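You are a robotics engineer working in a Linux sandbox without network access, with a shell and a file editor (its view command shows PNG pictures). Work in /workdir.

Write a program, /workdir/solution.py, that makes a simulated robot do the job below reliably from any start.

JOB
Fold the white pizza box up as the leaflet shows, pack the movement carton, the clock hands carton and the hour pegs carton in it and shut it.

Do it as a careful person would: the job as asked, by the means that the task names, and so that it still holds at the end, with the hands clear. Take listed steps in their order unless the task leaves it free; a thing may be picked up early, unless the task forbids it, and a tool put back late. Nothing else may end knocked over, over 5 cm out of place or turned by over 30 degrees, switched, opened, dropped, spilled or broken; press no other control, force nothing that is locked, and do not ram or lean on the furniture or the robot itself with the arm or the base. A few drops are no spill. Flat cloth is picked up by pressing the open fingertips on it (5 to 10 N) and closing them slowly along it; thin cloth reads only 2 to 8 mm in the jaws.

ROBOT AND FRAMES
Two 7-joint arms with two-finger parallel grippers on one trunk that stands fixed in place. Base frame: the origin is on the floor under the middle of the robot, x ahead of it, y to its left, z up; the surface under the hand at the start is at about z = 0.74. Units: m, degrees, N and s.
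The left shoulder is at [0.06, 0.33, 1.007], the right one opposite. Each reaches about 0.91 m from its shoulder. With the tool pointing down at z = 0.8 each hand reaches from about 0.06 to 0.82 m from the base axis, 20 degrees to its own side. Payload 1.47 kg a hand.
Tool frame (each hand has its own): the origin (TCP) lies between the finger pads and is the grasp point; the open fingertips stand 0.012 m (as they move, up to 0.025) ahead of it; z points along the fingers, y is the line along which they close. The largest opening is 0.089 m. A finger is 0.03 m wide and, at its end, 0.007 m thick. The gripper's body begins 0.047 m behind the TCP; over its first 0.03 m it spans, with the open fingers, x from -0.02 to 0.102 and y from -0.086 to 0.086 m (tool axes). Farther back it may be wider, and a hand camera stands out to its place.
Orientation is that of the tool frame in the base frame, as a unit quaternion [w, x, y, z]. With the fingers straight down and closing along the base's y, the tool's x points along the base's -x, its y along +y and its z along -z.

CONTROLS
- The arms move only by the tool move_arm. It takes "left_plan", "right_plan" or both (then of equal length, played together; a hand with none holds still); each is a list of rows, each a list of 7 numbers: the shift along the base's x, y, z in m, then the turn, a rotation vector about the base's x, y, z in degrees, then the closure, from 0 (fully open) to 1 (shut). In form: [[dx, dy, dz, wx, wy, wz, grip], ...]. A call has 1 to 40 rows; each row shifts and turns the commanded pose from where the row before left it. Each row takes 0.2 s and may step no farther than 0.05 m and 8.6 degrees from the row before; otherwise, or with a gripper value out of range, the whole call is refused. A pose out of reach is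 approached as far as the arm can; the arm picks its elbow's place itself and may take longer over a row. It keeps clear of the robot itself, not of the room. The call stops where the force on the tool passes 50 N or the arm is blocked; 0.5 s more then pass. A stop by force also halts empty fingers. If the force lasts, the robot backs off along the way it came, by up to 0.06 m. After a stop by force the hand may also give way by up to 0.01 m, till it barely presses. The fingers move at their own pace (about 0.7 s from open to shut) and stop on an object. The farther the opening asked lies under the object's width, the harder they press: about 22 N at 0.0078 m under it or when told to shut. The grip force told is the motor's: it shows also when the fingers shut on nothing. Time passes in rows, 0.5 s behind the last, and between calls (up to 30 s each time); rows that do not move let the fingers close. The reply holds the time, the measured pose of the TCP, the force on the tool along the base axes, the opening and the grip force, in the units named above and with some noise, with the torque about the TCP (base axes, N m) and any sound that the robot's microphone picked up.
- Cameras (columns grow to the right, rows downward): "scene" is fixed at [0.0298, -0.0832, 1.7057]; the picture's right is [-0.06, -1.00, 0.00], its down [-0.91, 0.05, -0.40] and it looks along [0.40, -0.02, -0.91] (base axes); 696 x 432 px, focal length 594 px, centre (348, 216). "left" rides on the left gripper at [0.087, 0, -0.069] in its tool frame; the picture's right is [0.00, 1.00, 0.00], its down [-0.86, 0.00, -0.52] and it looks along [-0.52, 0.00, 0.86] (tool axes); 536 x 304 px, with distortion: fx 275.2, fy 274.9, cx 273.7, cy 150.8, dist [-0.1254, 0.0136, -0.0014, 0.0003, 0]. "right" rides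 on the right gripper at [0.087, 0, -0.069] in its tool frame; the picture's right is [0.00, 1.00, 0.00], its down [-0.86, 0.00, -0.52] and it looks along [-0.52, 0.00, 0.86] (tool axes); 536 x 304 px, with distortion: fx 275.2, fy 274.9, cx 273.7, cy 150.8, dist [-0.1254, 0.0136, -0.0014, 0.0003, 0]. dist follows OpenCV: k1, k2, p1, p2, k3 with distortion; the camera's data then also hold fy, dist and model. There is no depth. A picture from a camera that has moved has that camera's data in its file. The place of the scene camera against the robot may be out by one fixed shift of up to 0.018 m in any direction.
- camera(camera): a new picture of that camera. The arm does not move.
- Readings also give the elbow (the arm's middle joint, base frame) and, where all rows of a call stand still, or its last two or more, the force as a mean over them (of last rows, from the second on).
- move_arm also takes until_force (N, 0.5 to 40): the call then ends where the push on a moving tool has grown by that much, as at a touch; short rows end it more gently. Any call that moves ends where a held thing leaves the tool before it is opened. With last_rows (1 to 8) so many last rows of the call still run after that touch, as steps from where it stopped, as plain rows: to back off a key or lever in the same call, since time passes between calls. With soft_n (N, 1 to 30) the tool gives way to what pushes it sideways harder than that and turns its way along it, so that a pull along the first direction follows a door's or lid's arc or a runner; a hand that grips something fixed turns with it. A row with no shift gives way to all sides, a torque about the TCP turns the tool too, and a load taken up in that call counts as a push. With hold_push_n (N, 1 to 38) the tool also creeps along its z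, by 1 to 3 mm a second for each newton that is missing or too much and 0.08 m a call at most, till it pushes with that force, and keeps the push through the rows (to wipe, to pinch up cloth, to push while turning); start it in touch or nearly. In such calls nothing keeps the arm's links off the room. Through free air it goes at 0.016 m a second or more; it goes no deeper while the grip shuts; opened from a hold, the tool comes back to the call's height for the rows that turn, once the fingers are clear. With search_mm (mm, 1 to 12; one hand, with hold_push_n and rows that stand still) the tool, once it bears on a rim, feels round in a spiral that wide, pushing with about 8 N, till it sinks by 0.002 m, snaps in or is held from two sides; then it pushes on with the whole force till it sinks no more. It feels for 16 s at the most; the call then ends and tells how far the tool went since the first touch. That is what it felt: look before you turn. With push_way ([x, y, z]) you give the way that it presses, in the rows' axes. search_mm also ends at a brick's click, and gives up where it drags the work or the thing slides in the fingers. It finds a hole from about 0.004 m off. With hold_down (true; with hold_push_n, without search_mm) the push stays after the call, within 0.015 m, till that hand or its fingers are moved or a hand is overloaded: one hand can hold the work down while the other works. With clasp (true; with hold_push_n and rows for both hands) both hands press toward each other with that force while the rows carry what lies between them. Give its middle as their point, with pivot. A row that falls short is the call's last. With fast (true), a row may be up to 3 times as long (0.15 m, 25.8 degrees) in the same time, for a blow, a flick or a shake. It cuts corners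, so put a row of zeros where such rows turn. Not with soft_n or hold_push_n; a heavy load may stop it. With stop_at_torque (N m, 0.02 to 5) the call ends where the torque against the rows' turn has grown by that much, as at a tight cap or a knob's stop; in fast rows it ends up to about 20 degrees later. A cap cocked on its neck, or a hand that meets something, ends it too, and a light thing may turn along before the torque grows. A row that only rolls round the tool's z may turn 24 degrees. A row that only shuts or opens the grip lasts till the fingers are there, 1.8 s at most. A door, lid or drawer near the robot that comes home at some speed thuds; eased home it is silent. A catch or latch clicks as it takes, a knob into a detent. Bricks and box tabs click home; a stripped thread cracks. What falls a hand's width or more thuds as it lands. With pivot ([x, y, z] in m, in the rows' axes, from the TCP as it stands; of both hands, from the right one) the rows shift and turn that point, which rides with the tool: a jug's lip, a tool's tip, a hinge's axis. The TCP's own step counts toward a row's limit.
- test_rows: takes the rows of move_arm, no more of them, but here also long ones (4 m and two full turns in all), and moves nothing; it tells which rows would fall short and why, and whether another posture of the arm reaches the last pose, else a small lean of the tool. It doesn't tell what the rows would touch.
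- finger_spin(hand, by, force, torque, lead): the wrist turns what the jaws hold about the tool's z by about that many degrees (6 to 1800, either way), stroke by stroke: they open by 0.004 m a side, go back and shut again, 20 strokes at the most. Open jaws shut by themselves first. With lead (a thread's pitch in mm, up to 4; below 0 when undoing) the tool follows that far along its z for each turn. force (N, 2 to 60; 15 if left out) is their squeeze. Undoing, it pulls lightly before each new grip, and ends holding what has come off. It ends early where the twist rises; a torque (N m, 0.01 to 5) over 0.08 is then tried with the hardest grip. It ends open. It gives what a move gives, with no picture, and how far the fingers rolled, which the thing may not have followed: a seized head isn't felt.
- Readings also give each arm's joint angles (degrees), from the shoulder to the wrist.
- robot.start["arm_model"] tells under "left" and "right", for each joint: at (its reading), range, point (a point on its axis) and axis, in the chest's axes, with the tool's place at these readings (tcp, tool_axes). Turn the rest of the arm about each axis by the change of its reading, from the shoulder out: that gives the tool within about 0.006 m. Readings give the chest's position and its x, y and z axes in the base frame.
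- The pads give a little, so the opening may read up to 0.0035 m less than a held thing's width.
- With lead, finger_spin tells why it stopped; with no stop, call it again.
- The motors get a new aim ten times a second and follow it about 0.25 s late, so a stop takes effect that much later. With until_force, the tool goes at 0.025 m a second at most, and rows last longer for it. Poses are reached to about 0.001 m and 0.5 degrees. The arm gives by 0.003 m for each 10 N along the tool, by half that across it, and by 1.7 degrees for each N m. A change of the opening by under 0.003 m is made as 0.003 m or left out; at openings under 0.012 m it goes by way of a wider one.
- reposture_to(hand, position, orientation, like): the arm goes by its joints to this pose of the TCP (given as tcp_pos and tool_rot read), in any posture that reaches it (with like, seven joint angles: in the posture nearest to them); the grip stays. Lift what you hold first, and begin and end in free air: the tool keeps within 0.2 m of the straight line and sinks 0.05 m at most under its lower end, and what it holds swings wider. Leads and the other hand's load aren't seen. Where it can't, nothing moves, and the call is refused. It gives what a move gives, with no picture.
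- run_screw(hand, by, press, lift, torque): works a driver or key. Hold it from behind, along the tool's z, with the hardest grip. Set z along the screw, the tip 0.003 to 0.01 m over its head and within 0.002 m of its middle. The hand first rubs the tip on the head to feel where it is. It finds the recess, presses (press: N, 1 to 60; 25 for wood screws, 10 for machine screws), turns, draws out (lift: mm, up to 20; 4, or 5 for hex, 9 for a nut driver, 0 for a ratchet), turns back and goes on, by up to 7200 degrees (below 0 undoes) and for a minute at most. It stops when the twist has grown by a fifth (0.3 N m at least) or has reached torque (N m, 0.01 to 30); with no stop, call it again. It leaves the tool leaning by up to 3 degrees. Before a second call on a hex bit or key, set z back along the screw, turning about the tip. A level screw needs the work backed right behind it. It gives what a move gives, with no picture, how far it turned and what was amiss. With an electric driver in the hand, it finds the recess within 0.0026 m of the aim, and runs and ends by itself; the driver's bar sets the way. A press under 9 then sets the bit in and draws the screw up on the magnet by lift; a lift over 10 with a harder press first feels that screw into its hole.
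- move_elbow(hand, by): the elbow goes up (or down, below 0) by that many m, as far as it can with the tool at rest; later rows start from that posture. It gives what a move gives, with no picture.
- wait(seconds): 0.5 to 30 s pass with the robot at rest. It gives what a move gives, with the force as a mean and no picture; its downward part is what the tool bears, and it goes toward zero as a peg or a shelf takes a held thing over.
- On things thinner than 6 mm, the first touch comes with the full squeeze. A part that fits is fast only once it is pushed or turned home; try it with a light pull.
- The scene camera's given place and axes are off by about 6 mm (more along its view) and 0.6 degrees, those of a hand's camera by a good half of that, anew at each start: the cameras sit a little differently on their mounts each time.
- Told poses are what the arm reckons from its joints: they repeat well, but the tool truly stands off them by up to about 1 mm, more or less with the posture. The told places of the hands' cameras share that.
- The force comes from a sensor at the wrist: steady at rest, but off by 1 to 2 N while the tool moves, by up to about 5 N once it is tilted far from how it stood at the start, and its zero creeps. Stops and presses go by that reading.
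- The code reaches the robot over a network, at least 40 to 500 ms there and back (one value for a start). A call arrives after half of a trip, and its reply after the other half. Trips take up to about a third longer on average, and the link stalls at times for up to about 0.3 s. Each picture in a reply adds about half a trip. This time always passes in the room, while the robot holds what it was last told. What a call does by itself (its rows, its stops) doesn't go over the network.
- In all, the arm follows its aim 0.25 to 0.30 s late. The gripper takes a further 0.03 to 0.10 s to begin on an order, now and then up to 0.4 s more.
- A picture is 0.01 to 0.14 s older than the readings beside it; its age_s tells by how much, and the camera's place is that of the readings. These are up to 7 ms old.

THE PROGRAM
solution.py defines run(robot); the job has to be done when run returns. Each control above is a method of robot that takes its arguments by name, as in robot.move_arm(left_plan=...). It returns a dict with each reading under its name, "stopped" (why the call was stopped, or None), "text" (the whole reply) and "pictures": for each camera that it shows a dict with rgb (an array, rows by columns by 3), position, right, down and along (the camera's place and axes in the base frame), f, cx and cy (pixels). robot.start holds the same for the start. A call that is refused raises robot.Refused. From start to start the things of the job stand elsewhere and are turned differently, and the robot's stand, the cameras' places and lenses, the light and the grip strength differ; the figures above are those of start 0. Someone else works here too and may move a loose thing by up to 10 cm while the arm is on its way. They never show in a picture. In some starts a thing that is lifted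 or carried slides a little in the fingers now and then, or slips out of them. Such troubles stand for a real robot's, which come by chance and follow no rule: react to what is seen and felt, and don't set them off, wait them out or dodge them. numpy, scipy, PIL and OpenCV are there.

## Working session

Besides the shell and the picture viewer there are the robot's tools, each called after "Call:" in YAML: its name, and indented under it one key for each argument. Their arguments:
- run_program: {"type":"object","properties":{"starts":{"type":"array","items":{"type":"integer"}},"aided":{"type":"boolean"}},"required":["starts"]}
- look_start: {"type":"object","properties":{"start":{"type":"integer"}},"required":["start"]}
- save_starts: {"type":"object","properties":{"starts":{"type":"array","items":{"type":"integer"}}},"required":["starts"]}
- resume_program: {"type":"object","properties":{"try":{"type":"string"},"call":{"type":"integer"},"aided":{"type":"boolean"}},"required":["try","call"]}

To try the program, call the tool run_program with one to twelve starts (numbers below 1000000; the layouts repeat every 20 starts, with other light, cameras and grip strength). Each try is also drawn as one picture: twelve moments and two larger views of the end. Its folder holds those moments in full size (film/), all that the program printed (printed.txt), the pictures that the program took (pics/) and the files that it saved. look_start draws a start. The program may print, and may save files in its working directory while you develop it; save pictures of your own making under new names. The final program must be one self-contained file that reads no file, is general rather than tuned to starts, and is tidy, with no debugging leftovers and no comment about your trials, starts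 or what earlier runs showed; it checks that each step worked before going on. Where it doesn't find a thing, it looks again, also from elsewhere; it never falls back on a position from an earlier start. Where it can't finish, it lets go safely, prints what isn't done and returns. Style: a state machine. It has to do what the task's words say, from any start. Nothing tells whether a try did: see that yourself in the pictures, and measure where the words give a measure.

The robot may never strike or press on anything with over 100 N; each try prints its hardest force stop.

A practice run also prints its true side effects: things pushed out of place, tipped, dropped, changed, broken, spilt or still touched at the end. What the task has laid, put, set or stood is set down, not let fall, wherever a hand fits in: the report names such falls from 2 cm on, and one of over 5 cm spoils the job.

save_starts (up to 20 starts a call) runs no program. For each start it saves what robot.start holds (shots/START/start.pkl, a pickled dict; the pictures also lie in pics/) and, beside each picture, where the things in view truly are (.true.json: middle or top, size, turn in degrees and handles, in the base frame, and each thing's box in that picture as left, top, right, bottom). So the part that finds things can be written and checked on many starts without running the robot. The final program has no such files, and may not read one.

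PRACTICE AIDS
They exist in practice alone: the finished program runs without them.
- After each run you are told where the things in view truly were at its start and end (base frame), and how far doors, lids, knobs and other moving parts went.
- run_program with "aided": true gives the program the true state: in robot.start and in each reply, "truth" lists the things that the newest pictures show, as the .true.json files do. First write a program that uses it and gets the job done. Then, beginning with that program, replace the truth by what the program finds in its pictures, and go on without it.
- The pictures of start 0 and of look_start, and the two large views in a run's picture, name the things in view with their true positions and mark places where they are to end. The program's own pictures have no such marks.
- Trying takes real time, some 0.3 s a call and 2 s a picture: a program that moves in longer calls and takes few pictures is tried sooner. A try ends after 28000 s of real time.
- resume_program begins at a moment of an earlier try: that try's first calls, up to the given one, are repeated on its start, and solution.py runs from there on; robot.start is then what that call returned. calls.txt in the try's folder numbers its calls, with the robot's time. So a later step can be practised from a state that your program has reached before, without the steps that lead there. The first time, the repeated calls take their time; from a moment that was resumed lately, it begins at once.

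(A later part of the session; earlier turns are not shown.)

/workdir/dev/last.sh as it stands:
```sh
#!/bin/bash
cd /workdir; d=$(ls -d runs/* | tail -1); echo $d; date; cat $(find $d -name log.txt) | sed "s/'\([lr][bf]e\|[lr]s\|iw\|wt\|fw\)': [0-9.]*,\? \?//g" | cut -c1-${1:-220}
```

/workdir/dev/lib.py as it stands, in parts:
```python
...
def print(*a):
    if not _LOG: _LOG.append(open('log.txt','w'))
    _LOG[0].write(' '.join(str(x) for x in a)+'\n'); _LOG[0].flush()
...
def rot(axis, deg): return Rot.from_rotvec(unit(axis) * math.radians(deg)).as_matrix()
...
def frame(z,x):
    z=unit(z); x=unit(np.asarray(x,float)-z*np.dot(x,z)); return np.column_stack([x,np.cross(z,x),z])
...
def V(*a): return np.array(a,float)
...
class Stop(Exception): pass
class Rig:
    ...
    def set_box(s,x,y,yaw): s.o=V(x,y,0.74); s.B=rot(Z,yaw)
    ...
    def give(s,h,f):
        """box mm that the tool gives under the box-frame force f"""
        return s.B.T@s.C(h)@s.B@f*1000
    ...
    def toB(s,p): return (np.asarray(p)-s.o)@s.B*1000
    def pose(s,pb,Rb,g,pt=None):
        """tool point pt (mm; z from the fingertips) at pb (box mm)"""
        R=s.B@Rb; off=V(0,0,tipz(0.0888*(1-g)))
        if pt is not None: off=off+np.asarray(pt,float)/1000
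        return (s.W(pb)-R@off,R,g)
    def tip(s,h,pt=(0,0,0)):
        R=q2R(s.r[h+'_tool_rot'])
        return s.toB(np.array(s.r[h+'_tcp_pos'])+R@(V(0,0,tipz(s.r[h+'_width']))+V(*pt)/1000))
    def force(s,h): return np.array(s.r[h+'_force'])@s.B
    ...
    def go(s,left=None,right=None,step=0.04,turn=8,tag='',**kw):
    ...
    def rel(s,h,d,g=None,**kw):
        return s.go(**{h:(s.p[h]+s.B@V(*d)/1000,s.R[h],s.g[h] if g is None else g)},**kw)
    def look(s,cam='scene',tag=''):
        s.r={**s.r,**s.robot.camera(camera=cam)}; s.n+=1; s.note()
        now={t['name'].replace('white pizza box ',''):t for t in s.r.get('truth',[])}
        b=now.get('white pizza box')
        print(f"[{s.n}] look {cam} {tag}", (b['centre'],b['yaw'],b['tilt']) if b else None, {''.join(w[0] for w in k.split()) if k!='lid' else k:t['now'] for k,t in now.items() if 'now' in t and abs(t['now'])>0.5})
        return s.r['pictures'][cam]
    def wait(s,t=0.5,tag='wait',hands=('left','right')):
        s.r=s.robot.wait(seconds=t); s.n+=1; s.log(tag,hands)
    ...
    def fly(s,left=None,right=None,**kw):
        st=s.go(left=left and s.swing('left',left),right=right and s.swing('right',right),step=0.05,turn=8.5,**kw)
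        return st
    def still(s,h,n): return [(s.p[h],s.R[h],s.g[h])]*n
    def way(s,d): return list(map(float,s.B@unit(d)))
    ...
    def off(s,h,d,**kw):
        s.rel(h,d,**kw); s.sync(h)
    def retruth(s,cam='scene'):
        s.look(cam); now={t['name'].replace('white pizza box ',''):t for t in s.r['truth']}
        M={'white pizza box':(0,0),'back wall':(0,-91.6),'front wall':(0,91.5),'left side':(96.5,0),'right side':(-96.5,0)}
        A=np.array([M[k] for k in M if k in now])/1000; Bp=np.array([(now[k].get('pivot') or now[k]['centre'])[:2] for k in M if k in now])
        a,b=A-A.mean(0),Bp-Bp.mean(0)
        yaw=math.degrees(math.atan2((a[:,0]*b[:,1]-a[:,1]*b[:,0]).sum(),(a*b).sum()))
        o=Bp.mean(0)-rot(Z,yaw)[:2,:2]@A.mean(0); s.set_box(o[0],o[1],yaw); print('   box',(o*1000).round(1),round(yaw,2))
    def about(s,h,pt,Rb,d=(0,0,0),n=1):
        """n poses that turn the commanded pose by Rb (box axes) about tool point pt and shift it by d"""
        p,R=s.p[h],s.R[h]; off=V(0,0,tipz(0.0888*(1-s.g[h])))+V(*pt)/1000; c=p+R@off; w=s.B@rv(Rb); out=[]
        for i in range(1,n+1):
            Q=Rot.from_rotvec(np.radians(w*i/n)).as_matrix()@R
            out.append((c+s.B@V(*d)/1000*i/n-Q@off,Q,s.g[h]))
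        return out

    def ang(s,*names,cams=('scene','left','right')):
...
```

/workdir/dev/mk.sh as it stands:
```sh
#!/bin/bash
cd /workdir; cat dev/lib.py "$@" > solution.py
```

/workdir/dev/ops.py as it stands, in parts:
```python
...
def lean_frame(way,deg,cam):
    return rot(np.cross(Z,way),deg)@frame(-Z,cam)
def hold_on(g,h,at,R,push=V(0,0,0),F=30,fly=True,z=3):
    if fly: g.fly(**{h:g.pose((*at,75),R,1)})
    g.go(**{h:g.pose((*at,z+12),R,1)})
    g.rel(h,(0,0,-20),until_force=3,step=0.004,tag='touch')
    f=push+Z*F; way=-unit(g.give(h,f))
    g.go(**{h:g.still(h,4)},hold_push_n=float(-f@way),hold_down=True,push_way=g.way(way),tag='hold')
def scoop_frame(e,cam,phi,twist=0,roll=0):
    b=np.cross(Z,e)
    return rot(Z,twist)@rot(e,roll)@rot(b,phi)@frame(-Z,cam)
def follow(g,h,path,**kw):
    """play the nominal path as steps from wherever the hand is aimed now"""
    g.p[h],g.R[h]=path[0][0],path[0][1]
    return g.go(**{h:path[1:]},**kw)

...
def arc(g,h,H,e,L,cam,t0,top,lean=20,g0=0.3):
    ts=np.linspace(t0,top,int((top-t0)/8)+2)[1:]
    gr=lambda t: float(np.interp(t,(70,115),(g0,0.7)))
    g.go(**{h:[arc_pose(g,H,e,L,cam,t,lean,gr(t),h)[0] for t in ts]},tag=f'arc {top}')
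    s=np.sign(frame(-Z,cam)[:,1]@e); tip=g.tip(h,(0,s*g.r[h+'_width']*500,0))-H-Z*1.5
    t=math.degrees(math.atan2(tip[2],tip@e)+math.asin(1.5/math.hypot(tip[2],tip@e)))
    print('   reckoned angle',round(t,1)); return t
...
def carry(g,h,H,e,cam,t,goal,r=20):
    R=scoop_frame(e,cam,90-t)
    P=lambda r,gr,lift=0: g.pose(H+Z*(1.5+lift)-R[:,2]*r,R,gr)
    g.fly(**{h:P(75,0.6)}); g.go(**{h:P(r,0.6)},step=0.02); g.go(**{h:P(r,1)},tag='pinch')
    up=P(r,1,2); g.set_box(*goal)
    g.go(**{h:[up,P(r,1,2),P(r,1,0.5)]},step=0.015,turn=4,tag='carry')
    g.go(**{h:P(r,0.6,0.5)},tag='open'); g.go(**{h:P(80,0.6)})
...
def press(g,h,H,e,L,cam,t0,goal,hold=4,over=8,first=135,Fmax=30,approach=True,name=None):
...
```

Call:
resume_program:
  try: "048_start0"
  call: 240
  aided: true

```text
start 0: the program ran to its end; ended at 338 s after 11 calls; force stops 0; side effects: set box lid is still touched; set box right dust is still touched; picture: runs/049_start0/film.png
truly, at the start (base frame, m): white pizza box middle [0.423, -0.136, 0.741], turned -174.0 degrees; movement carton middle [0.559, 0.179, 0.763], turned 100.0 degrees; white pizza box inside top [0.423, -0.138, 0.743], turned -174.0 degrees; clock hands carton middle [0.475, 0.163, 0.76], turned 100.0 degrees; hour pegs carton middle [0.401, 0.15, 0.761], turned 100.0 degrees; box folding leaflet middle [0.672, -0.198, 0.873], turned -84.0 degrees; white pizza box left side middle [0.543, -0.123, 0.741], turned to 0.0 degrees (shut 90.0, open 0.0); white pizza box left back ear middle [0.556, -0.238, 0.741], turned to 0.0 degrees (shut 90.0, open 0.0); white pizza box back wall middle [0.436, -0.252, 0.741], turned to -0.0 degrees (shut 90.0, open 0.0); white pizza box left front ear middle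 [0.53, -0.006, 0.741], turned to -0.0 degrees (shut 90.0, open 0.0); order goods board middle [0.48, 0.164, 0.746], turned 100.0 degrees; white pizza box front wall middle [0.41, -0.021, 0.741], turned to -0.0 degrees (shut 90.0, open 0.0); white pizza box left lid wing middle [0.559, -0.353, 0.741], turned to 0.0 degrees (shut 90.0, open 0.0); white pizza box wall top middle [0.407, 0.007, 0.741], turned to -0.0 degrees (shut 90.0, open 0.0); white pizza box lid middle [0.449, -0.362, 0.741], turned to 0.0 degrees (shut 90.0, open 0.0); white pizza box right side middle [0.303, -0.15, 0.741], turned to 0.0 degrees (shut 90.0, open 0.0)
truly, at the end (base frame, m): white pizza box middle [0.429, -0.07, 0.742], turned -180.0 degrees; white pizza box inside top [0.429, -0.072, 0.743], turned -180.0 degrees; clock hands carton middle [0.475, 0.163, 0.76], turned 100.0 degrees; hour pegs carton middle [0.401, 0.15, 0.761], turned 100.0 degrees; white pizza box right lid wing middle [0.319, -0.301, 0.742], turned to 0.0 degrees (shut 90.0, open 0.0); white pizza box back wall middle [0.429, -0.186, 0.741], turned to -0.0 degrees (shut 90.0, open 0.0); white pizza box lid middle [0.43, -0.297, 0.741], turned to 0.1 degrees (shut 90.0, open 0.0); white pizza box left back ear middle [0.498, -0.159, 0.766], turned to 88.6 degrees (shut 90.0, open 0.0); white pizza box left lid wing middle [0.541, -0.3, 0.742], turned to 0.1 degrees (shut 90.0, open 0.0); white pizza box right back ear middle [0.36, -0.159, 0.766], turned to 89.3 degrees (shut 90.0, open 0.0); white pizza box lid flap middle [0.431, -0.404, 0.742], turned to 0.0 degrees (shut 90.0, open 0.0); white pizza box left side middle [0.525, -0.07, 0.766], turned to 89.7 degrees (shut 90.0, open 0.0); box folding leaflet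 middle [0.672, -0.198, 0.873], turned -84.0 degrees; white pizza box right side middle [0.332, -0.071, 0.766], turned to 89.7 degrees (shut 90.0, open 0.0); white pizza box inner wall middle [0.428, 0.015, 0.766], turned to 86.8 degrees (shut 90.0, open 0.0); white pizza box left front ear middle [0.495, 0.019, 0.766], turned to 89.6 degrees (shut 90.0, open 0.0)
truly, parts that move: white pizza box left side turns from 90 (shut) to 0 (open) degrees: 0 at the start, 0 to 89.8 on the way, 89.7 at the end; white pizza box left back ear turns from 90 (shut) to 0 (open) degrees: 0 at the start, 0 to 88.6 on the way, 88.6 at the end; white pizza box back wall turns from 90 (shut) to 0 (open) degrees: -0 at the start, -0 to 0.3 on the way, -0 at the end; white pizza box left front ear turns from 90 (shut) to 0 (open) degrees: -0 at the start, -0 to 89.6 on the way, 89.6 at the end; white pizza box front wall turns from 90 (shut) to 0 (open) degrees: -0 at the start, -0 to 89.5 on the way, 89.4 at the end; white pizza box left lid wing turns from 90 (shut) to 0 (open) degrees: 0 at the start, 0 to 0.1 on the way, 0.1 at the end; white pizza box wall top turns from 90 (shut) to 0 (open) degrees: -0 at the start, -0 to 93.9 on the way, 92.3 at the end; white pizza box lid turns from 90 (shut) to 0 (open) degrees: 0 at the start, -0.4 to 0.1 on the way, 0.1 at the end
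```

```bash
cd /workdir; dev/last.sh 700; python3 -c "
from PIL import Image
import glob
f=sorted(glob.glob('runs/049_start0/pics/*right.png'))
ims=[Image.open(x) for x in (f[1],f[-1])]
W=Image.new('RGB',(1072,304))
for i,im in enumerate(ims): W.paste(im,(536*i,0))
W.save('v/a.png')"
```

```text
runs/049_start0
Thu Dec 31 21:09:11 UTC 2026
   A [-134.  -254.1    1.2] B [-138.2 -224.4    1.1]
   angles {}
[{'name': 'white pizza box right lid wing', 'centre': [0.319, -0.301, 0.742], 'handles': [[0.305, -0.313, 0.742]], 'moves': 'turns', 'axis': [-0.01, 1.0, 0.0], 'pivot': [0.338, -0.298, 0.741], 'now': 0.2, 'shut_open': [90.0, 0.0]}, {'name': 'white pizza box lid', 'centre': [0.43, -0.297, 0.741], 'moves': 'turns', 'axis': [-1.0, -0.01, 0.0], 'pivot': [0.429, -0.211, 0.741], 'now': 0.1, 'shut_open': [90.0, 0.0]}, {'name': 'white pizza box left lid wing', 'centre': [0.541, -0.3, 0.742], 'handles': [[0.555, -0.311, 0.742]], 'moves': 'turns', 'axis': [0.01, -1.0, 0.0], 'pivot': [0.522, -0.297, 0.741], 'now': 0.1, 'shut_open': [90.0, 0.0]}]
[2] 332.5 press | r tip[-102.1 -236.2    4.8] err[ 3.7 -1.2 -1. ] rot0.7 F[-6.4 -0.3  4.3] w64.1
   A [-131.5 -255.4    0.8] B [-135.6 -225.7    0.7]
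   angles {}
[4] 333.9 roll | r tip[-102.1 -236.2    5.5] err[-2.8 -0.7  0.6] rot0.3 F[-6.5 -0.5  1.4] w64.1
   A [-131.5 -255.6    2.4] B [-135.6 -225.9    0.9]
   angles {'rlw': 1.6, }
[6] 335.2 roll | r tip[-101.8 -236.2    5.8] err[-3.2 -0.7 -1.1] rot0.2 F[-7.7 -0.5  1.7] w64.1
   A [-131.3 -255.7    3.7] B [-135.4 -226.1    0.7]
   angles {'rlw': 3.3, }
[8] 336.8 roll | r tip[-101.7 -236.     6.3] err[-4.1 -0.8 -1. ] rot0.2 F[-7.3  0.1  2.8] w64.1
   A [-131.2 -255.5    5.1] B [-135.3 -226.2    0.6]
   angles {'rlw': 4.8, }
[10] 338.2 roll | r tip[ -98.9 -235.2    7.2] err[-0.8  0.   0.2] rot0.1 F[-4.2  0.   0.2] w63.3
   A [-127.9 -254.8    7.1] B [-132.  -225.7    1. ]
   angles {}
```

View /workdir/v/a.png

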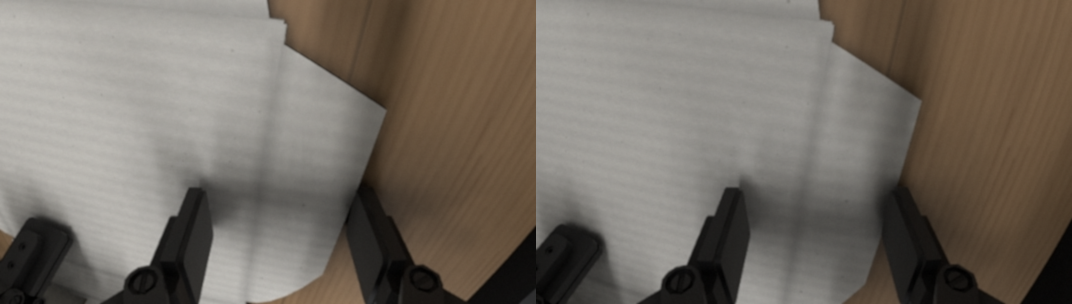

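```bash
cd /workdir; cat > dev/e1.py <<'EOF'
def main(robot):
    g=Rig(robot); g.set_box(0.4284,-0.0696,0.27); h='right'; cam=-Y; e=-X; H=V(-92,-255,0); L=39
    b=np.cross(Z,e); s=np.sign(frame(-Z,cam)[:,1]@e); k=np.sign(cam@b)
    import builtins
    for gr,l0,F,tw,n in ((0.1,3.5,7,8,1),(0.1,3.5,4,8,1),(0.1,3.5,11,8,1),(0.1,3.5,7,4,1),(0.1,3.5,7,8,6),(0.3,8,7,8,1)):
        w=44.4*(1-gr); A=(15*k,s*w,0); B=(-15*k,s*w,0); R=scoop_frame(e,cam,l0,tw)
        g.log=lambda *a:None
        g.off(h,e*6); g.off(h,Z*15)
        g.go(**{h:g.pose(H+e*(L+4)+Z*15,R,gr,A)}); g.go(**{h:g.pose(H+e*(L+4)+Z*4,R,gr,A)})
        g.rel(h,(0,0,-15),until_force=2,step=0.002)
        kw=dict(hold_push_n=F,push_way=g.way(-e))
        T=lambda k:g.tip(h,(15*k,s*g.r[h+'_width']*500,0))
        z0=T(k)[2]
        g.go(**{h:g.still(h,7)},**kw); a0=T(k); t,=g.ang('right lid wing',cams=['right']); out=f'{(gr,l0,F,tw,n)} z0 {z0:.1f} A{a0} F{g.force(h)} :'
        for i in range(7):
            g.go(**{h:g.about(h,B,rot(e,3),(0,0,0.1),n)},**kw); a=T(k)
            g.r={**g.r,**robot.camera(camera='right')}; t=[x['now'] for x in g.r['truth'] if 'right lid wing' in x['name']][0]
            out+=f' ({a[2]:.1f} {39*math.sin(math.radians(t)):.1f})'
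            if i and t<1: break
        print(out)
EOF
dev/mk.sh dev/ops.py dev/e1.py
```

```text
(no output)
```

Call:
resume_program:
  try: "048_start0"
  call: 240
  aided: true

```text
start 0: the program ran to its end; ended at 411 s after 103 calls; force stops 0; side effects: set box lid is still touched; set box right dust is still touched; picture: runs/050_start0/film.png
truly, at the start (base frame, m): white pizza box middle [0.423, -0.136, 0.741], turned -174.0 degrees; movement carton middle [0.559, 0.179, 0.763], turned 100.0 degrees; white pizza box inside top [0.423, -0.138, 0.743], turned -174.0 degrees; clock hands carton middle [0.475, 0.163, 0.76], turned 100.0 degrees; hour pegs carton middle [0.401, 0.15, 0.761], turned 100.0 degrees; box folding leaflet middle [0.672, -0.198, 0.873], turned -84.0 degrees; white pizza box left side middle [0.543, -0.123, 0.741], turned to 0.0 degrees (shut 90.0, open 0.0); white pizza box left back ear middle [0.556, -0.238, 0.741], turned to 0.0 degrees (shut 90.0, open 0.0); white pizza box back wall middle [0.436, -0.252, 0.741], turned to -0.0 degrees (shut 90.0, open 0.0); white pizza box left front ear middle [0.53, -0.006, 0.741], turned to -0.0 degrees (shut 90.0, open 0.0); order goods board middle [0.48, 0.164, 0.746], turned 100.0 degrees; white pizza box front wall middle [0.41, -0.021, 0.741], turned to -0.0 degrees (shut 90.0, open 0.0); white pizza box left lid wing middle [0.559, -0.353, 0.741], turned to 0.0 degrees (shut 90.0, open 0.0); white pizza box wall top middle [0.407, 0.007, 0.741], turned to -0.0 degrees (shut 90.0, open 0.0); white pizza box lid middle [0.449, -0.362, 0.741], turned to 0.0 degrees (shut 90.0, open 0.0); white pizza box right side middle [0.303, -0.15, 0.741],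 turned to 0.0 degrees (shut 90.0, open 0.0)
truly, at the end (base frame, m): white pizza box middle [0.428, -0.071, 0.742], turned -179.0 degrees; white pizza box inside top [0.428, -0.073, 0.743], turned -179.0 degrees; clock hands carton middle [0.475, 0.163, 0.76], turned 100.0 degrees; hour pegs carton middle [0.401, 0.15, 0.761], turned 100.0 degrees; white pizza box right lid wing middle [0.32, -0.303, 0.742], turned to 0.3 degrees (shut 90.0, open 0.0); white pizza box back wall middle [0.429, -0.187, 0.741], turned to -0.0 degrees (shut 90.0, open 0.0); white pizza box lid middle [0.431, -0.298, 0.741], turned to 0.1 degrees (shut 90.0, open 0.0); white pizza box left back ear middle [0.498, -0.159, 0.766], turned to 88.5 degrees (shut 90.0, open 0.0); white pizza box left lid wing middle [0.542, -0.3, 0.742], turned to 0.2 degrees (shut 90.0, open 0.0); white pizza box right back ear middle [0.36, -0.161, 0.766], turned to 89.3 degrees (shut 90.0, open 0.0); white pizza box lid flap middle [0.433, -0.405, 0.741], turned to 0.0 degrees (shut 90.0, open 0.0); white pizza box left side middle [0.524, -0.07, 0.766], turned to 89.7 degrees (shut 90.0, open 0.0); box folding leaflet middle [0.672, -0.198, 0.873], turned -84.0 degrees; white pizza box right side middle [0.331, -0.072, 0.766], turned to 89.7 degrees (shut 90.0, open 0.0); white pizza box inner wall middle [0.426, 0.014, 0.766], turned to 86.9 degrees (shut 90.0, open 0.0); white pizza box wall top middle [0.426, 0.017, 0.79], turned to 92.3 degrees (shut 90.0, open 0.0)
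truly, parts that move: white pizza box left side turns from 90 (shut) to 0 (open) degrees: 0 at the start, 0 to 89.7 on the way, 89.7 at the end; white pizza box left back ear turns from 90 (shut) to 0 (open) degrees: 0 at the start, 0 to 88.6 on the way, 88.5 at the end; white pizza box back wall turns from 90 (shut) to 0 (open) degrees: -0 at the start, -0.1 to -0 on the way, -0 at the end; white pizza box left front ear turns from 90 (shut) to 0 (open) degrees: -0 at the start, -0 to -0 on the way, -0 at the end; white pizza box front wall turns from 90 (shut) to 0 (open) degrees: -0 at the start, -0 to -0 on the way, -0 at the end; white pizza box left lid wing turns from 90 (shut) to 0 (open) degrees: 0 at the start, 0 to 0.2 on the way, 0.2 at the end; white pizza box wall top turns from 90 (shut) to 0 (open) degrees: -0 at the start, -0 to 92.3 on the way, 92.3 at the end; white pizza box lid turns from 90 (shut) to 0 (open) degrees: 0 at the start, 0 to 0.1 on the way, 0.1 at the end
```

```bash
cd /workdir; dev/last.sh 300 | grep -v angles
```

```text
runs/050_start0
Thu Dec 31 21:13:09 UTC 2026
(0.1, 3.5, 7, 8, 1) z0 0.5 A[-131.7 -254.9    0.2] F[-6.5  0.1  1.7] : (2.2 1.6) (3.6 2.9) (5.1 4.1) (6.6 5.1) (9.1 0.3)
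(0.1, 3.5, 4, 8, 1) z0 0.7 A[-131.9 -254.9    0.4] F[-4.   0.3  1.3] : (1.7 1.5) (3.3 2.4) (5.7 0.4)
(0.1, 3.5, 11, 8, 1) z0 0.7 A[-130.8 -255.4    0.5] F[-10.   -0.7   1.3] : (1.9 1.2) (3.4 2.7) (4.8 4.1) (6.6 5.5) (8.1 6.8) (10.1 8.2) (12.0 9.4)
(0.1, 3.5, 7, 4, 1) z0 0.6 A[-131.  -255.2    0.2] F[-6.2  0.7  1.5] : (1.9 1.4) (3.3 2.7) (4.9 3.9) (6.3 4.8) (7.9 5.6) (9.6 0.3)
(0.1, 3.5, 7, 8, 6) z0 0.7 A[-130.8 -254.9    0.4] F[-6.3 -1.8  1.8] : (1.5 1.4) (2.8 2.2) (4.4 3.5) (6.1 4.8) (8.2 0.5)
(0.3, 8, 7, 8, 1) z0 1.1 A[-130.8 -255.     0.8] F[-6.   2.1  2.3] : (1.9 1.5) (3.8 3.0) (5.3 3.7) (6.9 0.2)
```

```bash
cd /workdir; cat >> dev/ops.py <<'EOF'
def scoop(g,h,H,e,L,cam,lean=12,F=10,l0=3.5,gr=0.1,ro=7,tw=5):
    w=88.8*(1-gr)/2; b=np.cross(Z,e)
    s=np.sign(frame(-Z,cam)[:,1]@e); k=np.sign(cam@b)
    A=(15*k,s*w,0); B=(-15*k,s*w,0)
    R=scoop_frame(e,cam,l0,tw)
    g.fly(**{h:g.pose(H+b*15+e*(L+6)+Z*25,R,gr,A)})
    g.go(**{h:g.pose(H+b*15+e*(L+4)+Z*4,R,gr,A)})
    g.rel(h,(0,0,-15),until_force=2,step=0.002,tag='touch table')
    kw=dict(hold_push_n=F,push_way=g.way(-e))
    sink=max(0,g.give(h,e*F+Z*0.5)[2]); print('   sink',round(sink,2))
    g.go(**{h:g.about(h,A,np.eye(3),-Z*sink,2)+g.about(h,A,np.eye(3),-Z*sink,1)*4},tag='press',**kw)
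    g.go(**{h:g.about(h,B,rot(e,ro),(0,0,0.3),4)},tag='roll',**kw)
    g.go(**{h:g.about(h,A,rot(Z,-tw-3),(0,0,0),3)},tag='twist',**kw)
    def corner(t):
        a=math.radians(t); return H+e*(L*math.cos(a)+1.5*math.sin(a))+Z*(1.5+L*math.sin(a)-1.5*math.cos(a))
    t0=math.degrees(3.2/L)
    def at(t):
        phi=np.interp(t,(t0,22),(l0,lean)); f=np.interp(t,(t0,30),(1,0)); d=np.interp(t,(t0,36),(3,6))
        R=scoop_frame(e,cam,phi,-3*f,ro*f)
        return g.pose(corner(t)+R[:,2]*d,R,gr,B)
    follow(g,h,[at(t) for t in np.linspace(t0,36,11)],tag='up',**kw)
    tip=g.tip(h,(0,s*g.r[h+'_width']*500,0)); want=corner(36)+scoop_frame(e,cam,lean)[:,2]*6
    print('   felt offset',tip-want)
    if g.force(h)@e<2: raise Stop('flap lost')
    return H+b*((tip-H)@b)
def raise_flap(g,h,name,H,e,L,cam,goal=165,top=100,Fmax=15):
    H=scoop(g,h,H,e,L,cam); g.ang(name,cams=[h])
    arc(g,h,H,e,L,cam,36,top,12,0.1); g.wait(1,hands=[h])
    g.off(h,e*15+Z*45); t,=g.ang(name,cams=[h])
    press(g,h,H,e,L,cam,15,goal,Fmax=Fmax,name=name); return g.ang(name,cams=[h])[0]
EOF
cat > dev/e1.py <<'EOF'
def main(robot):
    g=Rig(robot); g.set_box(0.4284,-0.0696,0.27)
    raise_flap(g,'right','right lid wing',V(-92,-250,0),-X,39,-Y)
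    g.fly(right=g.pose((0,-340,120),frame(-Z,X),0.1)); g.off('left',(0,0,60))
    hold_on(g,'left',(0,-175),lean_frame(Y,25,X),-3*Y)
    g.retruth()
    raise_flap(g,'right','lid flap',V(0,-314,0),-Y,40,X)
EOF
dev/mk.sh dev/ops.py dev/e1.py
```

```text
(no output)
```

Call:
resume_program:
  try: "048_start0"
  call: 237
  aided: true

```text
start 0: the program ran to its end; ended at 400 s after 53 calls; force stops 0; side effects: set box lid is still touched; picture: runs/051_start0/film.png
truly, at the start (base frame, m): white pizza box middle [0.423, -0.136, 0.741], turned -174.0 degrees; movement carton middle [0.559, 0.179, 0.763], turned 100.0 degrees; white pizza box inside top [0.423, -0.138, 0.743], turned -174.0 degrees; clock hands carton middle [0.475, 0.163, 0.76], turned 100.0 degrees; hour pegs carton middle [0.401, 0.15, 0.761], turned 100.0 degrees; box folding leaflet middle [0.672, -0.198, 0.873], turned -84.0 degrees; white pizza box left side middle [0.543, -0.123, 0.741], turned to 0.0 degrees (shut 90.0, open 0.0); white pizza box left back ear middle [0.556, -0.238, 0.741], turned to 0.0 degrees (shut 90.0, open 0.0); white pizza box back wall middle [0.436, -0.252, 0.741], turned to -0.0 degrees (shut 90.0, open 0.0); white pizza box left front ear middle [0.53, -0.006, 0.741], turned to -0.0 degrees (shut 90.0, open 0.0); order goods board middle [0.48, 0.164, 0.746], turned 100.0 degrees; white pizza box front wall middle [0.41, -0.021, 0.741], turned to -0.0 degrees (shut 90.0, open 0.0); white pizza box left lid wing middle [0.559, -0.353, 0.741], turned to 0.0 degrees (shut 90.0, open 0.0); white pizza box wall top middle [0.407, 0.007, 0.741], turned to -0.0 degrees (shut 90.0, open 0.0); white pizza box lid middle [0.449,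 -0.362, 0.741], turned to 0.0 degrees (shut 90.0, open 0.0); white pizza box right side middle [0.303, -0.15, 0.741], turned to 0.0 degrees (shut 90.0, open 0.0)
truly, at the end (base frame, m): white pizza box middle [0.422, -0.065, 0.742], turned -180.0 degrees; clock hands carton middle [0.475, 0.163, 0.76], turned 100.0 degrees; hour pegs carton middle [0.401, 0.15, 0.761], turned 100.0 degrees; white pizza box back wall middle [0.423, -0.182, 0.741], turned to -0.0 degrees (shut 90.0, open 0.0); white pizza box lid middle [0.424, -0.293, 0.741], turned to 0.1 degrees (shut 90.0, open 0.0); white pizza box lid flap middle [0.425, -0.377, 0.762], turned to 96.1 degrees (shut 90.0, open 0.0); white pizza box left back ear middle [0.492, -0.154, 0.766], turned to 88.5 degrees (shut 90.0, open 0.0); white pizza box right back ear middle [0.354, -0.154, 0.766], turned to 89.3 degrees (shut 90.0, open 0.0); white pizza box right lid wing middle [0.334, -0.297, 0.761], turned to 95.1 degrees (shut 90.0, open 0.0); white pizza box left lid wing middle [0.535, -0.295, 0.742], turned to 0.2 degrees (shut 90.0, open 0.0); white pizza box left side middle [0.519, -0.065, 0.766], turned to 89.7 degrees (shut 90.0, open 0.0); white pizza box right side middle [0.326, -0.066, 0.766], turned to 89.7 degrees (shut 90.0, open 0.0); box folding leaflet middle [0.672, -0.198, 0.873], turned -84.0 degrees; white pizza box inner wall middle [0.422, 0.019, 0.766], turned to 86.8 degrees (shut 90.0, open 0.0); white pizza box wall top middle [0.422, 0.023, 0.79], turned to 92.3 degrees (shut 90.0, open 0.0); white pizza box front wall middle [0.422, 0.026, 0.766], turned to 89.4 degrees (shut 90.0, open 0.0)
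truly, parts that move: white pizza box left side turns from 90 (shut) to 0 (open) degrees: 0 at the start, 0 to 89.8 on the way, 89.7 at the end; white pizza box left back ear turns from 90 (shut) to 0 (open) degrees: 0 at the start, 0 to 88.6 on the way, 88.5 at the end; white pizza box back wall turns from 90 (shut) to 0 (open) degrees: -0 at the start, -0.1 to 0.3 on the way, -0 at the end; white pizza box left front ear turns from 90 (shut) to 0 (open) degrees: -0 at the start, -0 to 89.6 on the way, 89.6 at the end; white pizza box front wall turns from 90 (shut) to 0 (open) degrees: -0 at the start, -0 to 89.5 on the way, 89.4 at the end; white pizza box left lid wing turns from 90 (shut) to 0 (open) degrees: 0 at the start, 0 to 0.2 on the way, 0.2 at the end; white pizza box wall top turns from 90 (shut) to 0 (open) degrees: -0 at the start, -0 to 93.9 on the way, 92.3 at the end; white pizza box lid turns from 90 (shut) to 0 (open) degrees: 0 at the start, -0.4 to 0.1 on the way, 0.1 at the end
```

```bash
cd /workdir; dev/last.sh 150 | grep -v '^\[[0-9]*\] [0-9.]*  |'
```

```text
runs/051_start0
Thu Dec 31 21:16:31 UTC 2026
[3] 330.4 touch table | r tip[ -97.  -246.2    2.8] err[-0.3  1.  11.2] rot0.0 F[-0.4 -0.5  0.3] w80.4 STOP touch
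   sink 0
[4] 332.2 press | r tip[ -91.5 -247.5    2.4] err[ 5.8 -1.2 -1.4] rot1.0 F[-10.6  -1.    3.2] w83.2
[5] 333.7 roll | r tip[ -91.7 -247.8    3.7] err[-6.  -1.1 -1.1] rot0.2 F[-10.1  -2.9   2.5] w82.9
[6] 335.5 twist | r tip[ -90.8 -252.9    3.6] err[-7.  -0.9 -1.2] rot0.8 F[-10.4  -1.6   2.4] w83.2
[7] 338.1 up | r tip[ -86.  -252.    22.6] err[-1.5 13.  -3.8] rot1.2 F[-9.9 -2.9 -2.1] w82.3
   felt offset [-3.3 -2.1 -2.4]
   angles {'rlw': 26.1, }
[9] 340.6 arc 100 | r tip[ -66.6 -251.5   33.2] err[-2.3  0.4 -1.6] rot0.1 F[-4.6  0.7 -1.6] w45.6
   reckoned angle 99.7
[10] 342.2 wait | r tip[ -66.6 -251.5   33.2] err[-2.9  0.1 -1.8] rot0.0 F[-4.6  0.7 -1.6] w45.6
   angles {'rlw': 50.2, }
[15] 347.7 press 135 | r tip[ -79.  -252.1   24.6] err[-0.7 -0.1  0.2] rot0.2 F[-4.  -0.5  0.4] w0.0
   reckoned 133.7
[16] 348.7 more | r tip[ -75.  -252.1   21.5] err[-1.9 -0.2 -0.7] rot0.3 F[-3.9  0.5  1. ] w0.0
   reckoned 142.9
[17] 349.7 more | r tip[ -71.9 -252.1   18. ] err[-1.6  0.1  0.2] rot0.0 F[-3.5  0.5  2.9] w0.0
   reckoned 151.3
[18] 350.8 more | r tip[ -69.4 -252.1   14. ] err[-0.6  0.1  1.2] rot0.2 F[-2.7  0.2  3.9] w0.0
   reckoned 159.7
[19] 351.8 more | r tip[ -68.2 -251.9   10.9] err[0.2 0.1 1.6] rot0.4 F[-0.8 -0.1  4. ] w0.0
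   reckoned 165.5
[20] 356.4 wait | r tip[ -68.1 -251.9   10.8] err[ 0.5 -0.1  1.5] rot0.0 F[-0.6  0.1  3.7] w0.0
   reckoned 165.7
   angles {'rlw': 162.6, }
   angles {'rlw': 95.1, }
[28] 366.4 touch | l tip[   0.6 -174.9    5.2] err[-0.1  0.5  9.5] rot0.2 F[-0.2 -0.2  0.4] w0.0 STOP touch
[29] 367.8 hold | l tip[   0.7 -174.5    3.6] err[-0.3  1.  -1.9] rot1.7 F[ 0.1 -0.3 22.1] w0.0
[30] look scene  ([0.422, -0.066, 0.742], -180.0, 0) {'rlw': 95.1, }
   box [422.4 -65.6] 0.3
[33] 372.1 touch table | r tip[  -3.2 -320.2    3.2] err[-0.5  0.2 12.7] rot0.0 F[0.4 0.3 0.4] w80.1 STOP touch
   sink 0.93
[34] 373.9 press | r tip[  -2.1 -313.6    3.5] err[1.  6.8 0.4] rot0.8 F[  0.5 -10.3  -0.3] w82.3
[35] 375.5 roll | r tip[  -2.  -313.6    5.1] err[ 1.4 -4.5  0.5] rot0.3 F[ 1.1 -9.9 -0.8] w82.3
[36] 376.7 twist | r tip[   3.2 -313.2    5.8] err[ 0.8 -6.   1.1] rot0.6 F[  1.  -12.   -1.4] w82.9
[37] 379.4 up | r tip[   1.  -307.5   27.1] err[-14.1  -0.2   0. ] rot1.1 F[-0.2 -9.3  0.3] w82.3
   felt offset [ 0.7 -1.9  1.2]
   angles {'lf': 32.0, 'rlw': 95.1, }
[39] 382.1 arc 100 | r tip[   1.  -287.5   35.2] err[ 0.9 -1.1  1.1] rot0.1 F[-0.7 -3.   0.8] w44.8
   reckoned angle 101.9
[40] 383.6 wait | r tip[   1.  -287.5   35.2] err[ 0.  -1.3  0.5] rot0.0 F[-0.3 -3.1  0.4] w44.8
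   angles {'lf': 53.0, 'rlw': 95.1, }
[45] 389.2 press 135 | r tip[   2.2 -300.4   27.4] err[ 1.4 -1.   2.3] rot0.2 F[ 0.8 -2.1  3.2] w0.0
   reckoned 131.0
[46] 390.3 more | r tip[   1.8 -296.4   23.7] err[ 2.3 -0.1  2.5] rot0.3 F[ 1.8 -1.6  3.1] w0.0
   reckoned 140.4
[47] 391.3 more | r tip[   0.4 -294.6   19.2] err[ 1.6 -1.   2.3] rot0.5 F[ 1.8 -0.8  3.3] w0.0
   reckoned 148.9
[48] 392.4 more | r tip[   0.1 -291.6   13.9] err[ 1.3 -0.2  1.2] rot0.3 F[ 1.7 -1.2  3.2] w0.0
   reckoned 159.7
[49] 393.4 more | r tip[   0.3 -290.3   10.6] err[ 1.4 -0.7  2. ] rot0.2 F[ 1.4 -1.2  3.5] w0.0
   reckoned 166.1
[50] 398.0 wait | r tip[   0.3 -290.2   10.4] err[ 1.7 -0.6  1.9] rot0.0 F[ 1.5 -0.9  3.2] w0.0
   reckoned 166.5
   angles {'lf': 164.6, 'rlw': 95.1, }
   angles {'lf': 96.1, 'rlw': 95.1, }
```

```bash
cd /workdir; cat >> dev/ops.py <<'EOF'
def pack(g,h,name,wd,ht,spot,under=3):
    t=g.T[name]; c=g.toB(np.array(t['centre'])); a=math.radians(t['yaw']); d=g.B.T@V(math.cos(a),math.sin(a),0); d*=np.sign(d@Y)
    print(t); R=frame(-Z,d); op=1-(wd+16)/88.8; sh=1-(wd-under)/88.8; z=12+3
    g.fly(**{h:g.pose((c[0],c[1],90),R,op)}); p=g.pose((c[0],c[1],z),R,sh)
    g.go(**{h:(p[0],p[1],op)},step=0.02); g.go(**{h:[p]*3},tag='grip'); print('   grip force',g.r[h+'_grasp_force'])
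    g.off(h,(0,0,75),tag='lift'); R=frame(-Z,Y)
    g.go(**{h:g.pose((*spot,85),R,sh)}); g.go(**{h:g.pose((*spot,12),R,sh)},step=0.02)
    g.rel(h,(0,0,-10),until_force=2,step=0.003,tag='set'); g.rel(h,(0,0,0),g=1-(wd+12)/88.8); g.off(h,(0,0,80))
EOF
cat > dev/e1.py <<'EOF'
def main(robot):
    g=Rig(robot); g.set_box(0.4224,-0.0656,0.3)
    g.fly(right=g.pose((80,-280,140),frame(-Z,-Y),0.1)); g.off('left',(0,0,90))
    carry(g,'left',V(0,88,0),Y,X,90,(0.375,-0.066,0),r=25); g.retruth()
    hold_on(g,'left',(-30,-180),lean_frame(V(-0.4,1,0),25,X),-3*X)
    raise_flap(g,'right','left lid wing',V(92,-245,0),X,39,-Y,goal=172)
    g.fly(right=g.pose((60,-330,200),frame(-Z,X),0.1)); g.off('left',(0,0,90)); g.fly(left=g.pose((100,230,200),frame(-Z,Y),0)); g.look('left'); g.retruth()
    pack(g,'left','clock hands carton',32,16,(-55,0))
    pack(g,'left','movement carton',58,22,(25,37))
    pack(g,'left','hour pegs carton',42,18,(25,-35))
    g.fly(left=g.pose((0,150,200),frame(-Z,-Y),0)); g.look('left')
EOF
dev/mk.sh dev/ops.py dev/e1.py; tail -1 runs/051_start0/calls.txt
```

```text
290 399.8 s camera
```

Call:
resume_program:
  try: "051_start0"
  call: 290
  aided: true

```text
start 0: the program ran to its end; ended at 505 s after 71 calls; force stops 0; side effects: none; picture: runs/052_start0/film.png
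truly, at the start (base frame, m): white pizza box middle [0.423, -0.136, 0.741], turned -174.0 degrees; movement carton middle [0.559, 0.179, 0.763], turned 100.0 degrees; white pizza box inside top [0.423, -0.138, 0.743], turned -174.0 degrees; clock hands carton middle [0.475, 0.163, 0.76], turned 100.0 degrees; hour pegs carton middle [0.401, 0.15, 0.761], turned 100.0 degrees; box folding leaflet middle [0.672, -0.198, 0.873], turned -84.0 degrees; white pizza box left side middle [0.543, -0.123, 0.741], turned to 0.0 degrees (shut 90.0, open 0.0); white pizza box left back ear middle [0.556, -0.238, 0.741], turned to 0.0 degrees (shut 90.0, open 0.0); white pizza box back wall middle [0.436, -0.252, 0.741], turned to -0.0 degrees (shut 90.0, open 0.0); white pizza box left front ear middle [0.53, -0.006, 0.741], turned to -0.0 degrees (shut 90.0, open 0.0); order goods board middle [0.48, 0.164, 0.746], turned 100.0 degrees; white pizza box front wall middle [0.41, -0.021, 0.741], turned to -0.0 degrees (shut 90.0, open 0.0); white pizza box left lid wing middle [0.559, -0.353, 0.741], turned to 0.0 degrees (shut 90.0, open 0.0); white pizza box wall top middle [0.407, 0.007, 0.741], turned to -0.0 degrees (shut 90.0, open 0.0); white pizza box lid middle [0.449, -0.362, 0.741], turned to 0.0 degrees (shut 90.0, open 0.0); white pizza box right side middle [0.303, -0.15, 0.741], turned to 0.0 degrees (shut 90.0, open 0.0)
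truly, at the end (base frame, m): white pizza box middle [0.376, -0.061, 0.741], turned 179.0 degrees; movement carton middle [0.401, -0.026, 0.754], turned 89.0 degrees; white pizza box inside top [0.376, -0.063, 0.743], turned 179.0 degrees; clock hands carton middle [0.32, -0.06, 0.751], turned 89.0 degrees; hour pegs carton middle [0.462, 0.174, 0.761], turned 102.0 degrees; white pizza box wall top middle [0.377, 0.027, 0.79], turned to 90.9 degrees (shut 90.0, open 0.0); white pizza box front wall middle [0.377, 0.031, 0.766], turned to 89.4 degrees (shut 90.0, open 0.0); white pizza box inner wall middle [0.377, 0.023, 0.766], turned to 88.2 degrees (shut 90.0, open 0.0); white pizza box lid flap middle [0.371, -0.373, 0.762], turned to 96.0 degrees (shut 90.0, open 0.0); white pizza box left lid wing middle [0.461, -0.293, 0.76], turned to 100.4 degrees (shut 90.0, open 0.0); order goods board middle [0.48, 0.164, 0.746], turned 100.0 degrees; white pizza box lid middle [0.372, -0.288, 0.741], turned to -0.0 degrees (shut 90.0, open 0.0); white pizza box left side middle [0.472, -0.063, 0.766], turned to 89.7 degrees (shut 90.0, open 0.0); white pizza box right side middle [0.279, -0.06, 0.766], turned to 89.7 degrees (shut 90.0, open 0.0); white pizza box right lid wing middle [0.282, -0.29, 0.761], turned to 95.1 degrees (shut 90.0, open 0.0); white pizza box left back ear middle [0.444, -0.151, 0.766], turned to 88.4 degrees (shut 90.0, open 0.0)
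truly, parts that move: white pizza box left side turns from 90 (shut) to 0 (open) degrees: 0 at the start, 0 to 89.8 on the way, 89.7 at the end; white pizza box left back ear turns from 90 (shut) to 0 (open) degrees: 0 at the start, 0 to 88.6 on the way, 88.4 at the end; white pizza box back wall turns from 90 (shut) to 0 (open) degrees: -0 at the start, -0.1 to -0 on the way, 0 at the end; white pizza box left front ear turns from 90 (shut) to 0 (open) degrees: -0 at the start, -0 to -0 on the way, -0 at the end; white pizza box front wall turns from 90 (shut) to 0 (open) degrees: -0 at the start, -0 to 89.7 on the way, 89.4 at the end; white pizza box left lid wing turns from 90 (shut) to 0 (open) degrees: 0 at the start, 0 to 171.7 on the way, 100.4 at the end; white pizza box wall top turns from 90 (shut) to 0 (open) degrees: -0 at the start, -0 to 92.5 on the way, 90.9 at the end; white pizza box lid turns from 90 (shut) to 0 (open) degrees: 0 at the start, 0 to 0.1 on the way, -0 at the end
```

```bash
cd /workdir; dev/last.sh 150 | grep -v '^\[[0-9]*\] [0-9.]*  |'
```

```text
runs/052_start0
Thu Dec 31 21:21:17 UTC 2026
[5] 410.5 pinch | l tip[ 0.1 88.2 26.4] err[-0.   0.3  0.4] rot0.5 F[-0.4 -0.2  1.6] w9.5
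[6] 412.3 carry | l tip[ 0.4 88.1 27. ] err[0.4 0.1 0.5] rot0.3 F[0.2 0.2 0. ] w9.5
[7] 413.1 open | l tip[-0.9 88.  26.6] err[-0.9  0.  -0.4] rot0.4 F[-0.1  0.1  0. ] w35.6
[9] look scene  ([0.373, -0.066, 0.742], -180.0, 0) {'lf': 96.0, }
   box [372.8 -66.4] 0.17
[12] 418.6 touch | l tip[ -30.3 -180.7    7.2] err[-1.1 -0.3 11.8] rot0.0 F[ 0.3 -0.3  0. ] w0.0 STOP touch
[13] 420.0 hold | l tip[ -30.4 -180.6    5.4] err[ 0.   0.8 -2.1] rot1.6 F[-2.7  0.8 22.7] w0.0
[16] 423.5 touch table | r tip[  96.7 -247.6    2.5] err[ 0.7  0.7 11.2] rot0.3 F[ 0.2  0.4 -0.1] w79.5 STOP touch
   sink 2.88
[17] 425.4 press | r tip[  93.2 -248.3    3.1] err[-3.7 -0.6  2.6] rot0.7 F[10.2  1.2 -0.5] w82.0
[18] 426.8 roll | r tip[  92.5 -248.7    3.8] err[5.3 0.5 1.4] rot0.3 F[10.2  0.4 -1.6] w82.0
[19] 428.0 twist | r tip[  91.3 -244.5    4.2] err[ 6.8 -1.6  2.2] rot0.8 F[10.3 -0.8 -1.8] w82.0
[20] 430.7 up | r tip[  86.4 -246.9   24.4] err[  1.7 -16.9  -1.9] rot1.7 F[10.  -1.6 -1.8] w82.0
   felt offset [ 3.6 -2.1 -0.3]
   angles {'llw': 28.4, 'rlw': 95.1, 'lf': 96.0, }
[22] 433.6 arc 100 | r tip[  66.1 -246.5   34.1] err[2.4 0.5 1.6] rot0.7 F[ 5.5  1.  -0.3] w45.6
   reckoned angle 100.7
[23] 435.2 wait | r tip[  66.1 -246.5   34.1] err[3.1 0.4 1.2] rot0.0 F[ 5.5  1.  -0.2] w45.6
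   angles {'rlw': 95.1, 'llw': 52.3, 'lf': 96.0, }
[28] 440.7 press 135 | r tip[  80.  -246.4   26.3] err[1.6 0.5 1.9] rot0.6 F[3.6 0.6 1.3] w0.0
   reckoned 130.3
[29] 441.7 more | r tip[  76.4 -246.7   23.4] err[2.3 0.8 2.2] rot0.3 F[3.  1.8 2.3] w0.0
   reckoned 138.6
[30] 442.8 more | r tip[  73.8 -246.8   20.7] err[2.5 1.1 3.3] rot0.2 F[2.4 2.9 4.4] w0.0
   reckoned 145.3
[31] 443.8 more | r tip[  71.3 -247.3   15.7] err[2.1 1.1 2.3] rot0.2 F[1.4 1.4 4.7] w0.0
   reckoned 155.6
[32] 444.8 more | r tip[  69.4 -247.3   10.8] err[2.1 0.2 2.4] rot0.6 F[1.  1.4 4.3] w0.0
   reckoned 165.2
[33] 445.9 more | r tip[  68.  -247.6    6.8] err[1.2 0.  2.5] rot0.2 F[1.5 1.7 4.3] w0.0
   reckoned 173.0
[34] 450.4 wait | r tip[  67.8 -247.6    6.4] err[1.9 0.7 2.2] rot0.2 F[1.7 1.9 3.8] w0.0
   reckoned 173.7
   angles {'llw': 171.7, 'rlw': 95.1, 'lf': 96.0, }
   angles {'llw': 100.4, 'rlw': 95.1, 'lf': 96.0, }
[41] look left  ([0.376, -0.061, 0.742], 179.0, 0) {'lf': 96.0, 'llw': 100.4, 'rlw': 95.1, }
[42] look scene  ([0.376, -0.061, 0.742], 179.0, 0) {'lf': 96.0, 'llw': 100.4, 'rlw': 95.1, }
   box [375.6 -61.3] -0.96
{'name': 'clock hands carton', 'centre': [0.475, 0.163, 0.76], 'size': [0.105, 0.032, 0.016], 'yaw': 100.0, 'tilt': 0, 'foot_top_z': [0.752, 0.768]}
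[45] 464.6 grip | l tip[ 96.  226.3  15.6] err[0.4 0.4 0.5] rot0.4 F[-0.7  0.8  2.4] w31.6
   grip force 6.2
[46] 465.8 lift | l tip[ 95. 226.  90.] err[-0.7 -0.1  0.4] rot0.1 F[-0.5  0.3 -0.5] w31.6
[49] 470.7 set | l tip[-55.6  -0.5   6.5] err[-0.3 -0.5  4.6] rot0.1 F[-0.4  0.4 -0.4] w31.6 STOP touch
{'name': 'movement carton', 'centre': [0.559, 0.179, 0.763], 'size': [0.058, 0.058, 0.022], 'yaw': 100.0, 'tilt': 0, 'foot_top_z': [0.752, 0.774]}
[54] 477.8 grip | l tip[179.8 244.2  15.4] err[ 0.4  0.8 -0.1] rot0.3 F[-0.4  0.2  0. ] w57.7
   grip force 3.8
[55] 478.8 lift | l tip[179.7 244.6  90.1] err[-0.1  0.4 -0.3] rot0.0 F[-0.5  0.3 -0.6] w57.7
[58] 483.8 set | l tip[25.4 37.2  5.7] err[1.  0.5 4.1] rot0.3 F[-0.2  0.3 -0.7] w57.7 STOP touch
{'name': 'hour pegs carton', 'centre': [0.401, 0.15, 0.761], 'size': [0.075, 0.042, 0.018], 'yaw': 100.0, 'tilt': 0, 'foot_top_z': [0.752, 0.77]}
[63] 491.6 grip | l tip[ 22.2 211.9  15.2] err[0.4 0.3 0.2] rot0.2 F[-0.5  0.5 -0.2] w39.2
   grip force 0.0
[64] 492.6 lift | l tip[ 21.8 212.3  89.7] err[-0.4  0.3 -0.5] rot0.1 F[-0.4  0.7 -0.2] w39.2
[67] 497.5 set | l tip[ 24.7 -34.8   3.3] err[0.9 0.  1.1] rot0.2 F[-0.2  1.1  1.9] w39.2
[71] look left  ([0.376, -0.061, 0.741], 179.0, 0) {'lf': 96.0, 'llw': 100.4, 'rlw': 95.1, }
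```

```bash
cd /workdir; cat >> dev/ops.py <<'EOF'
def lidpt(t1,t2,rho,out=1.5):
    D=lambda a:V(0,-math.cos(math.radians(a)),math.sin(math.radians(a)))
    return V(0,-91.6,1.5)+49.1*D(t1)+rho*D(t1+t2)+out*D(t1+t2-90)
def lid_pose(g,cam,t1,t2,lam,gr,over,tw=0,ro=0,x=0,u=0):
    e=-Y; R=scoop_frame(e,cam,lam,tw,ro); s=np.sign(R[:,1]@e)
    c=lidpt(t1,t2,174.8)+R[:,2]*over if t1+t2<90-lam else lidpt(t1,t2,174.8-over)
    return g.pose(c+X*u,R,gr,(x,s*44.4*(1-gr),0))
def lid_scoop(g,h,cam,F=5,l0=5,gr=0.25,ro=9,tw=5):
    e=-Y; H=V(0,-91.6,0); L=224
    w=88.8*(1-gr)/2; b=np.cross(Z,e)
    s=np.sign(frame(-Z,cam)[:,1]@e); k=np.sign(cam@b)
    A=(15*k,s*w,0); B=(-15*k,s*w,0)
    R=scoop_frame(e,cam,l0,tw)
    g.fly(**{h:g.pose(H+b*15+e*(L+6)+Z*65,R,gr,A)})
    g.go(**{h:g.pose(H+b*15+e*(L+4)+Z*4,R,gr,A)},step=0.02)
    g.rel(h,(0,0,-15),until_force=2,step=0.002,tag='touch table')
    kw=dict(hold_push_n=F,push_way=g.way(-e))
    g.go(**{h:g.still(h,6)},tag='press',**kw)
    g.go(**{h:g.about(h,B,rot(e,ro),(0,0,0.3),4)},tag='roll',**kw)
    g.go(**{h:g.about(h,A,rot(Z,-tw-3),(0,0,0),3)},tag='twist',**kw); g.ang('lid',cams=[h])
    def at(t):
        f=np.interp(t,(1.2,15),(1,0))
        return lid_pose(g,cam,t*0.57,t*0.43,np.interp(t,(1.2,12),(l0,15)),gr,np.interp(t,(1.2,35),(4,7)),-3*f,ro*f,-15*k)
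    follow(g,h,[at(t) for t in np.linspace(1.2,35,14)],tag='up',**kw); g.ang('lid','back wall')
EOF
cat > dev/e1.py <<'EOF'
def main(robot):
    g=Rig(robot); g.retruth(); g.look('left')
    g.fly(left=g.pose((80,230,150),frame(-Z,Y),0)); g.look('left')
    pack(g,'left','hour pegs carton',42,18,(25,-35))
    hold_on(g,'left',(0,84),lean_frame(Y,30,X),F=15,z=56)
    h='right'; cam=X; N=('lid','back wall')
    lid_scoop(g,h,cam)
    T=np.array([(20,15,7,15),(35,25,12,15),(52,38,20,15),(70,45,25,15),(85,47,28,15)],float)
    for a,b in zip(T,T[1:]):
        g.go(right=[lid_pose(g,cam,c[0],c[1],c[3],0.25,c[2]) for c in np.linspace(a,b,6)[1:]],tag=str(b)); g.ang(*N)
    g.off('left',(0,30,30)); g.fly(left=g.pose((0,260,200),frame(-Z,Y),1))
    T=np.array([(85,47,28,15),(90,58,28,15),(90,70,28,15),(90,77,28,15),(90,83,28,15),(90,90,28,15)],float)
    for a,b in zip(T,T[1:]):
        g.go(right=[lid_pose(g,cam,c[0],c[1],c[3],0.25,c[2]) for c in np.linspace(a,b,5)[1:]],tag=str(b)); g.ang(*N)
    g.wait(4); g.ang(*N); g.off(h,(0,0,25)); g.ang(*N); g.off(h,(0,0,100)); g.ang(*N); g.look('right')
EOF
sed -i 's/if fly: g.fly(\*\*{h:g.pose((\*at,75),R,1)})/if fly: g.fly(**{h:g.pose((*at,max(75,z+40)),R,1)})/' dev/ops.py
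dev/mk.sh dev/ops.py dev/e1.py; tail -1 runs/052_start0/calls.txt
```

```text
361 504.9 s camera
```

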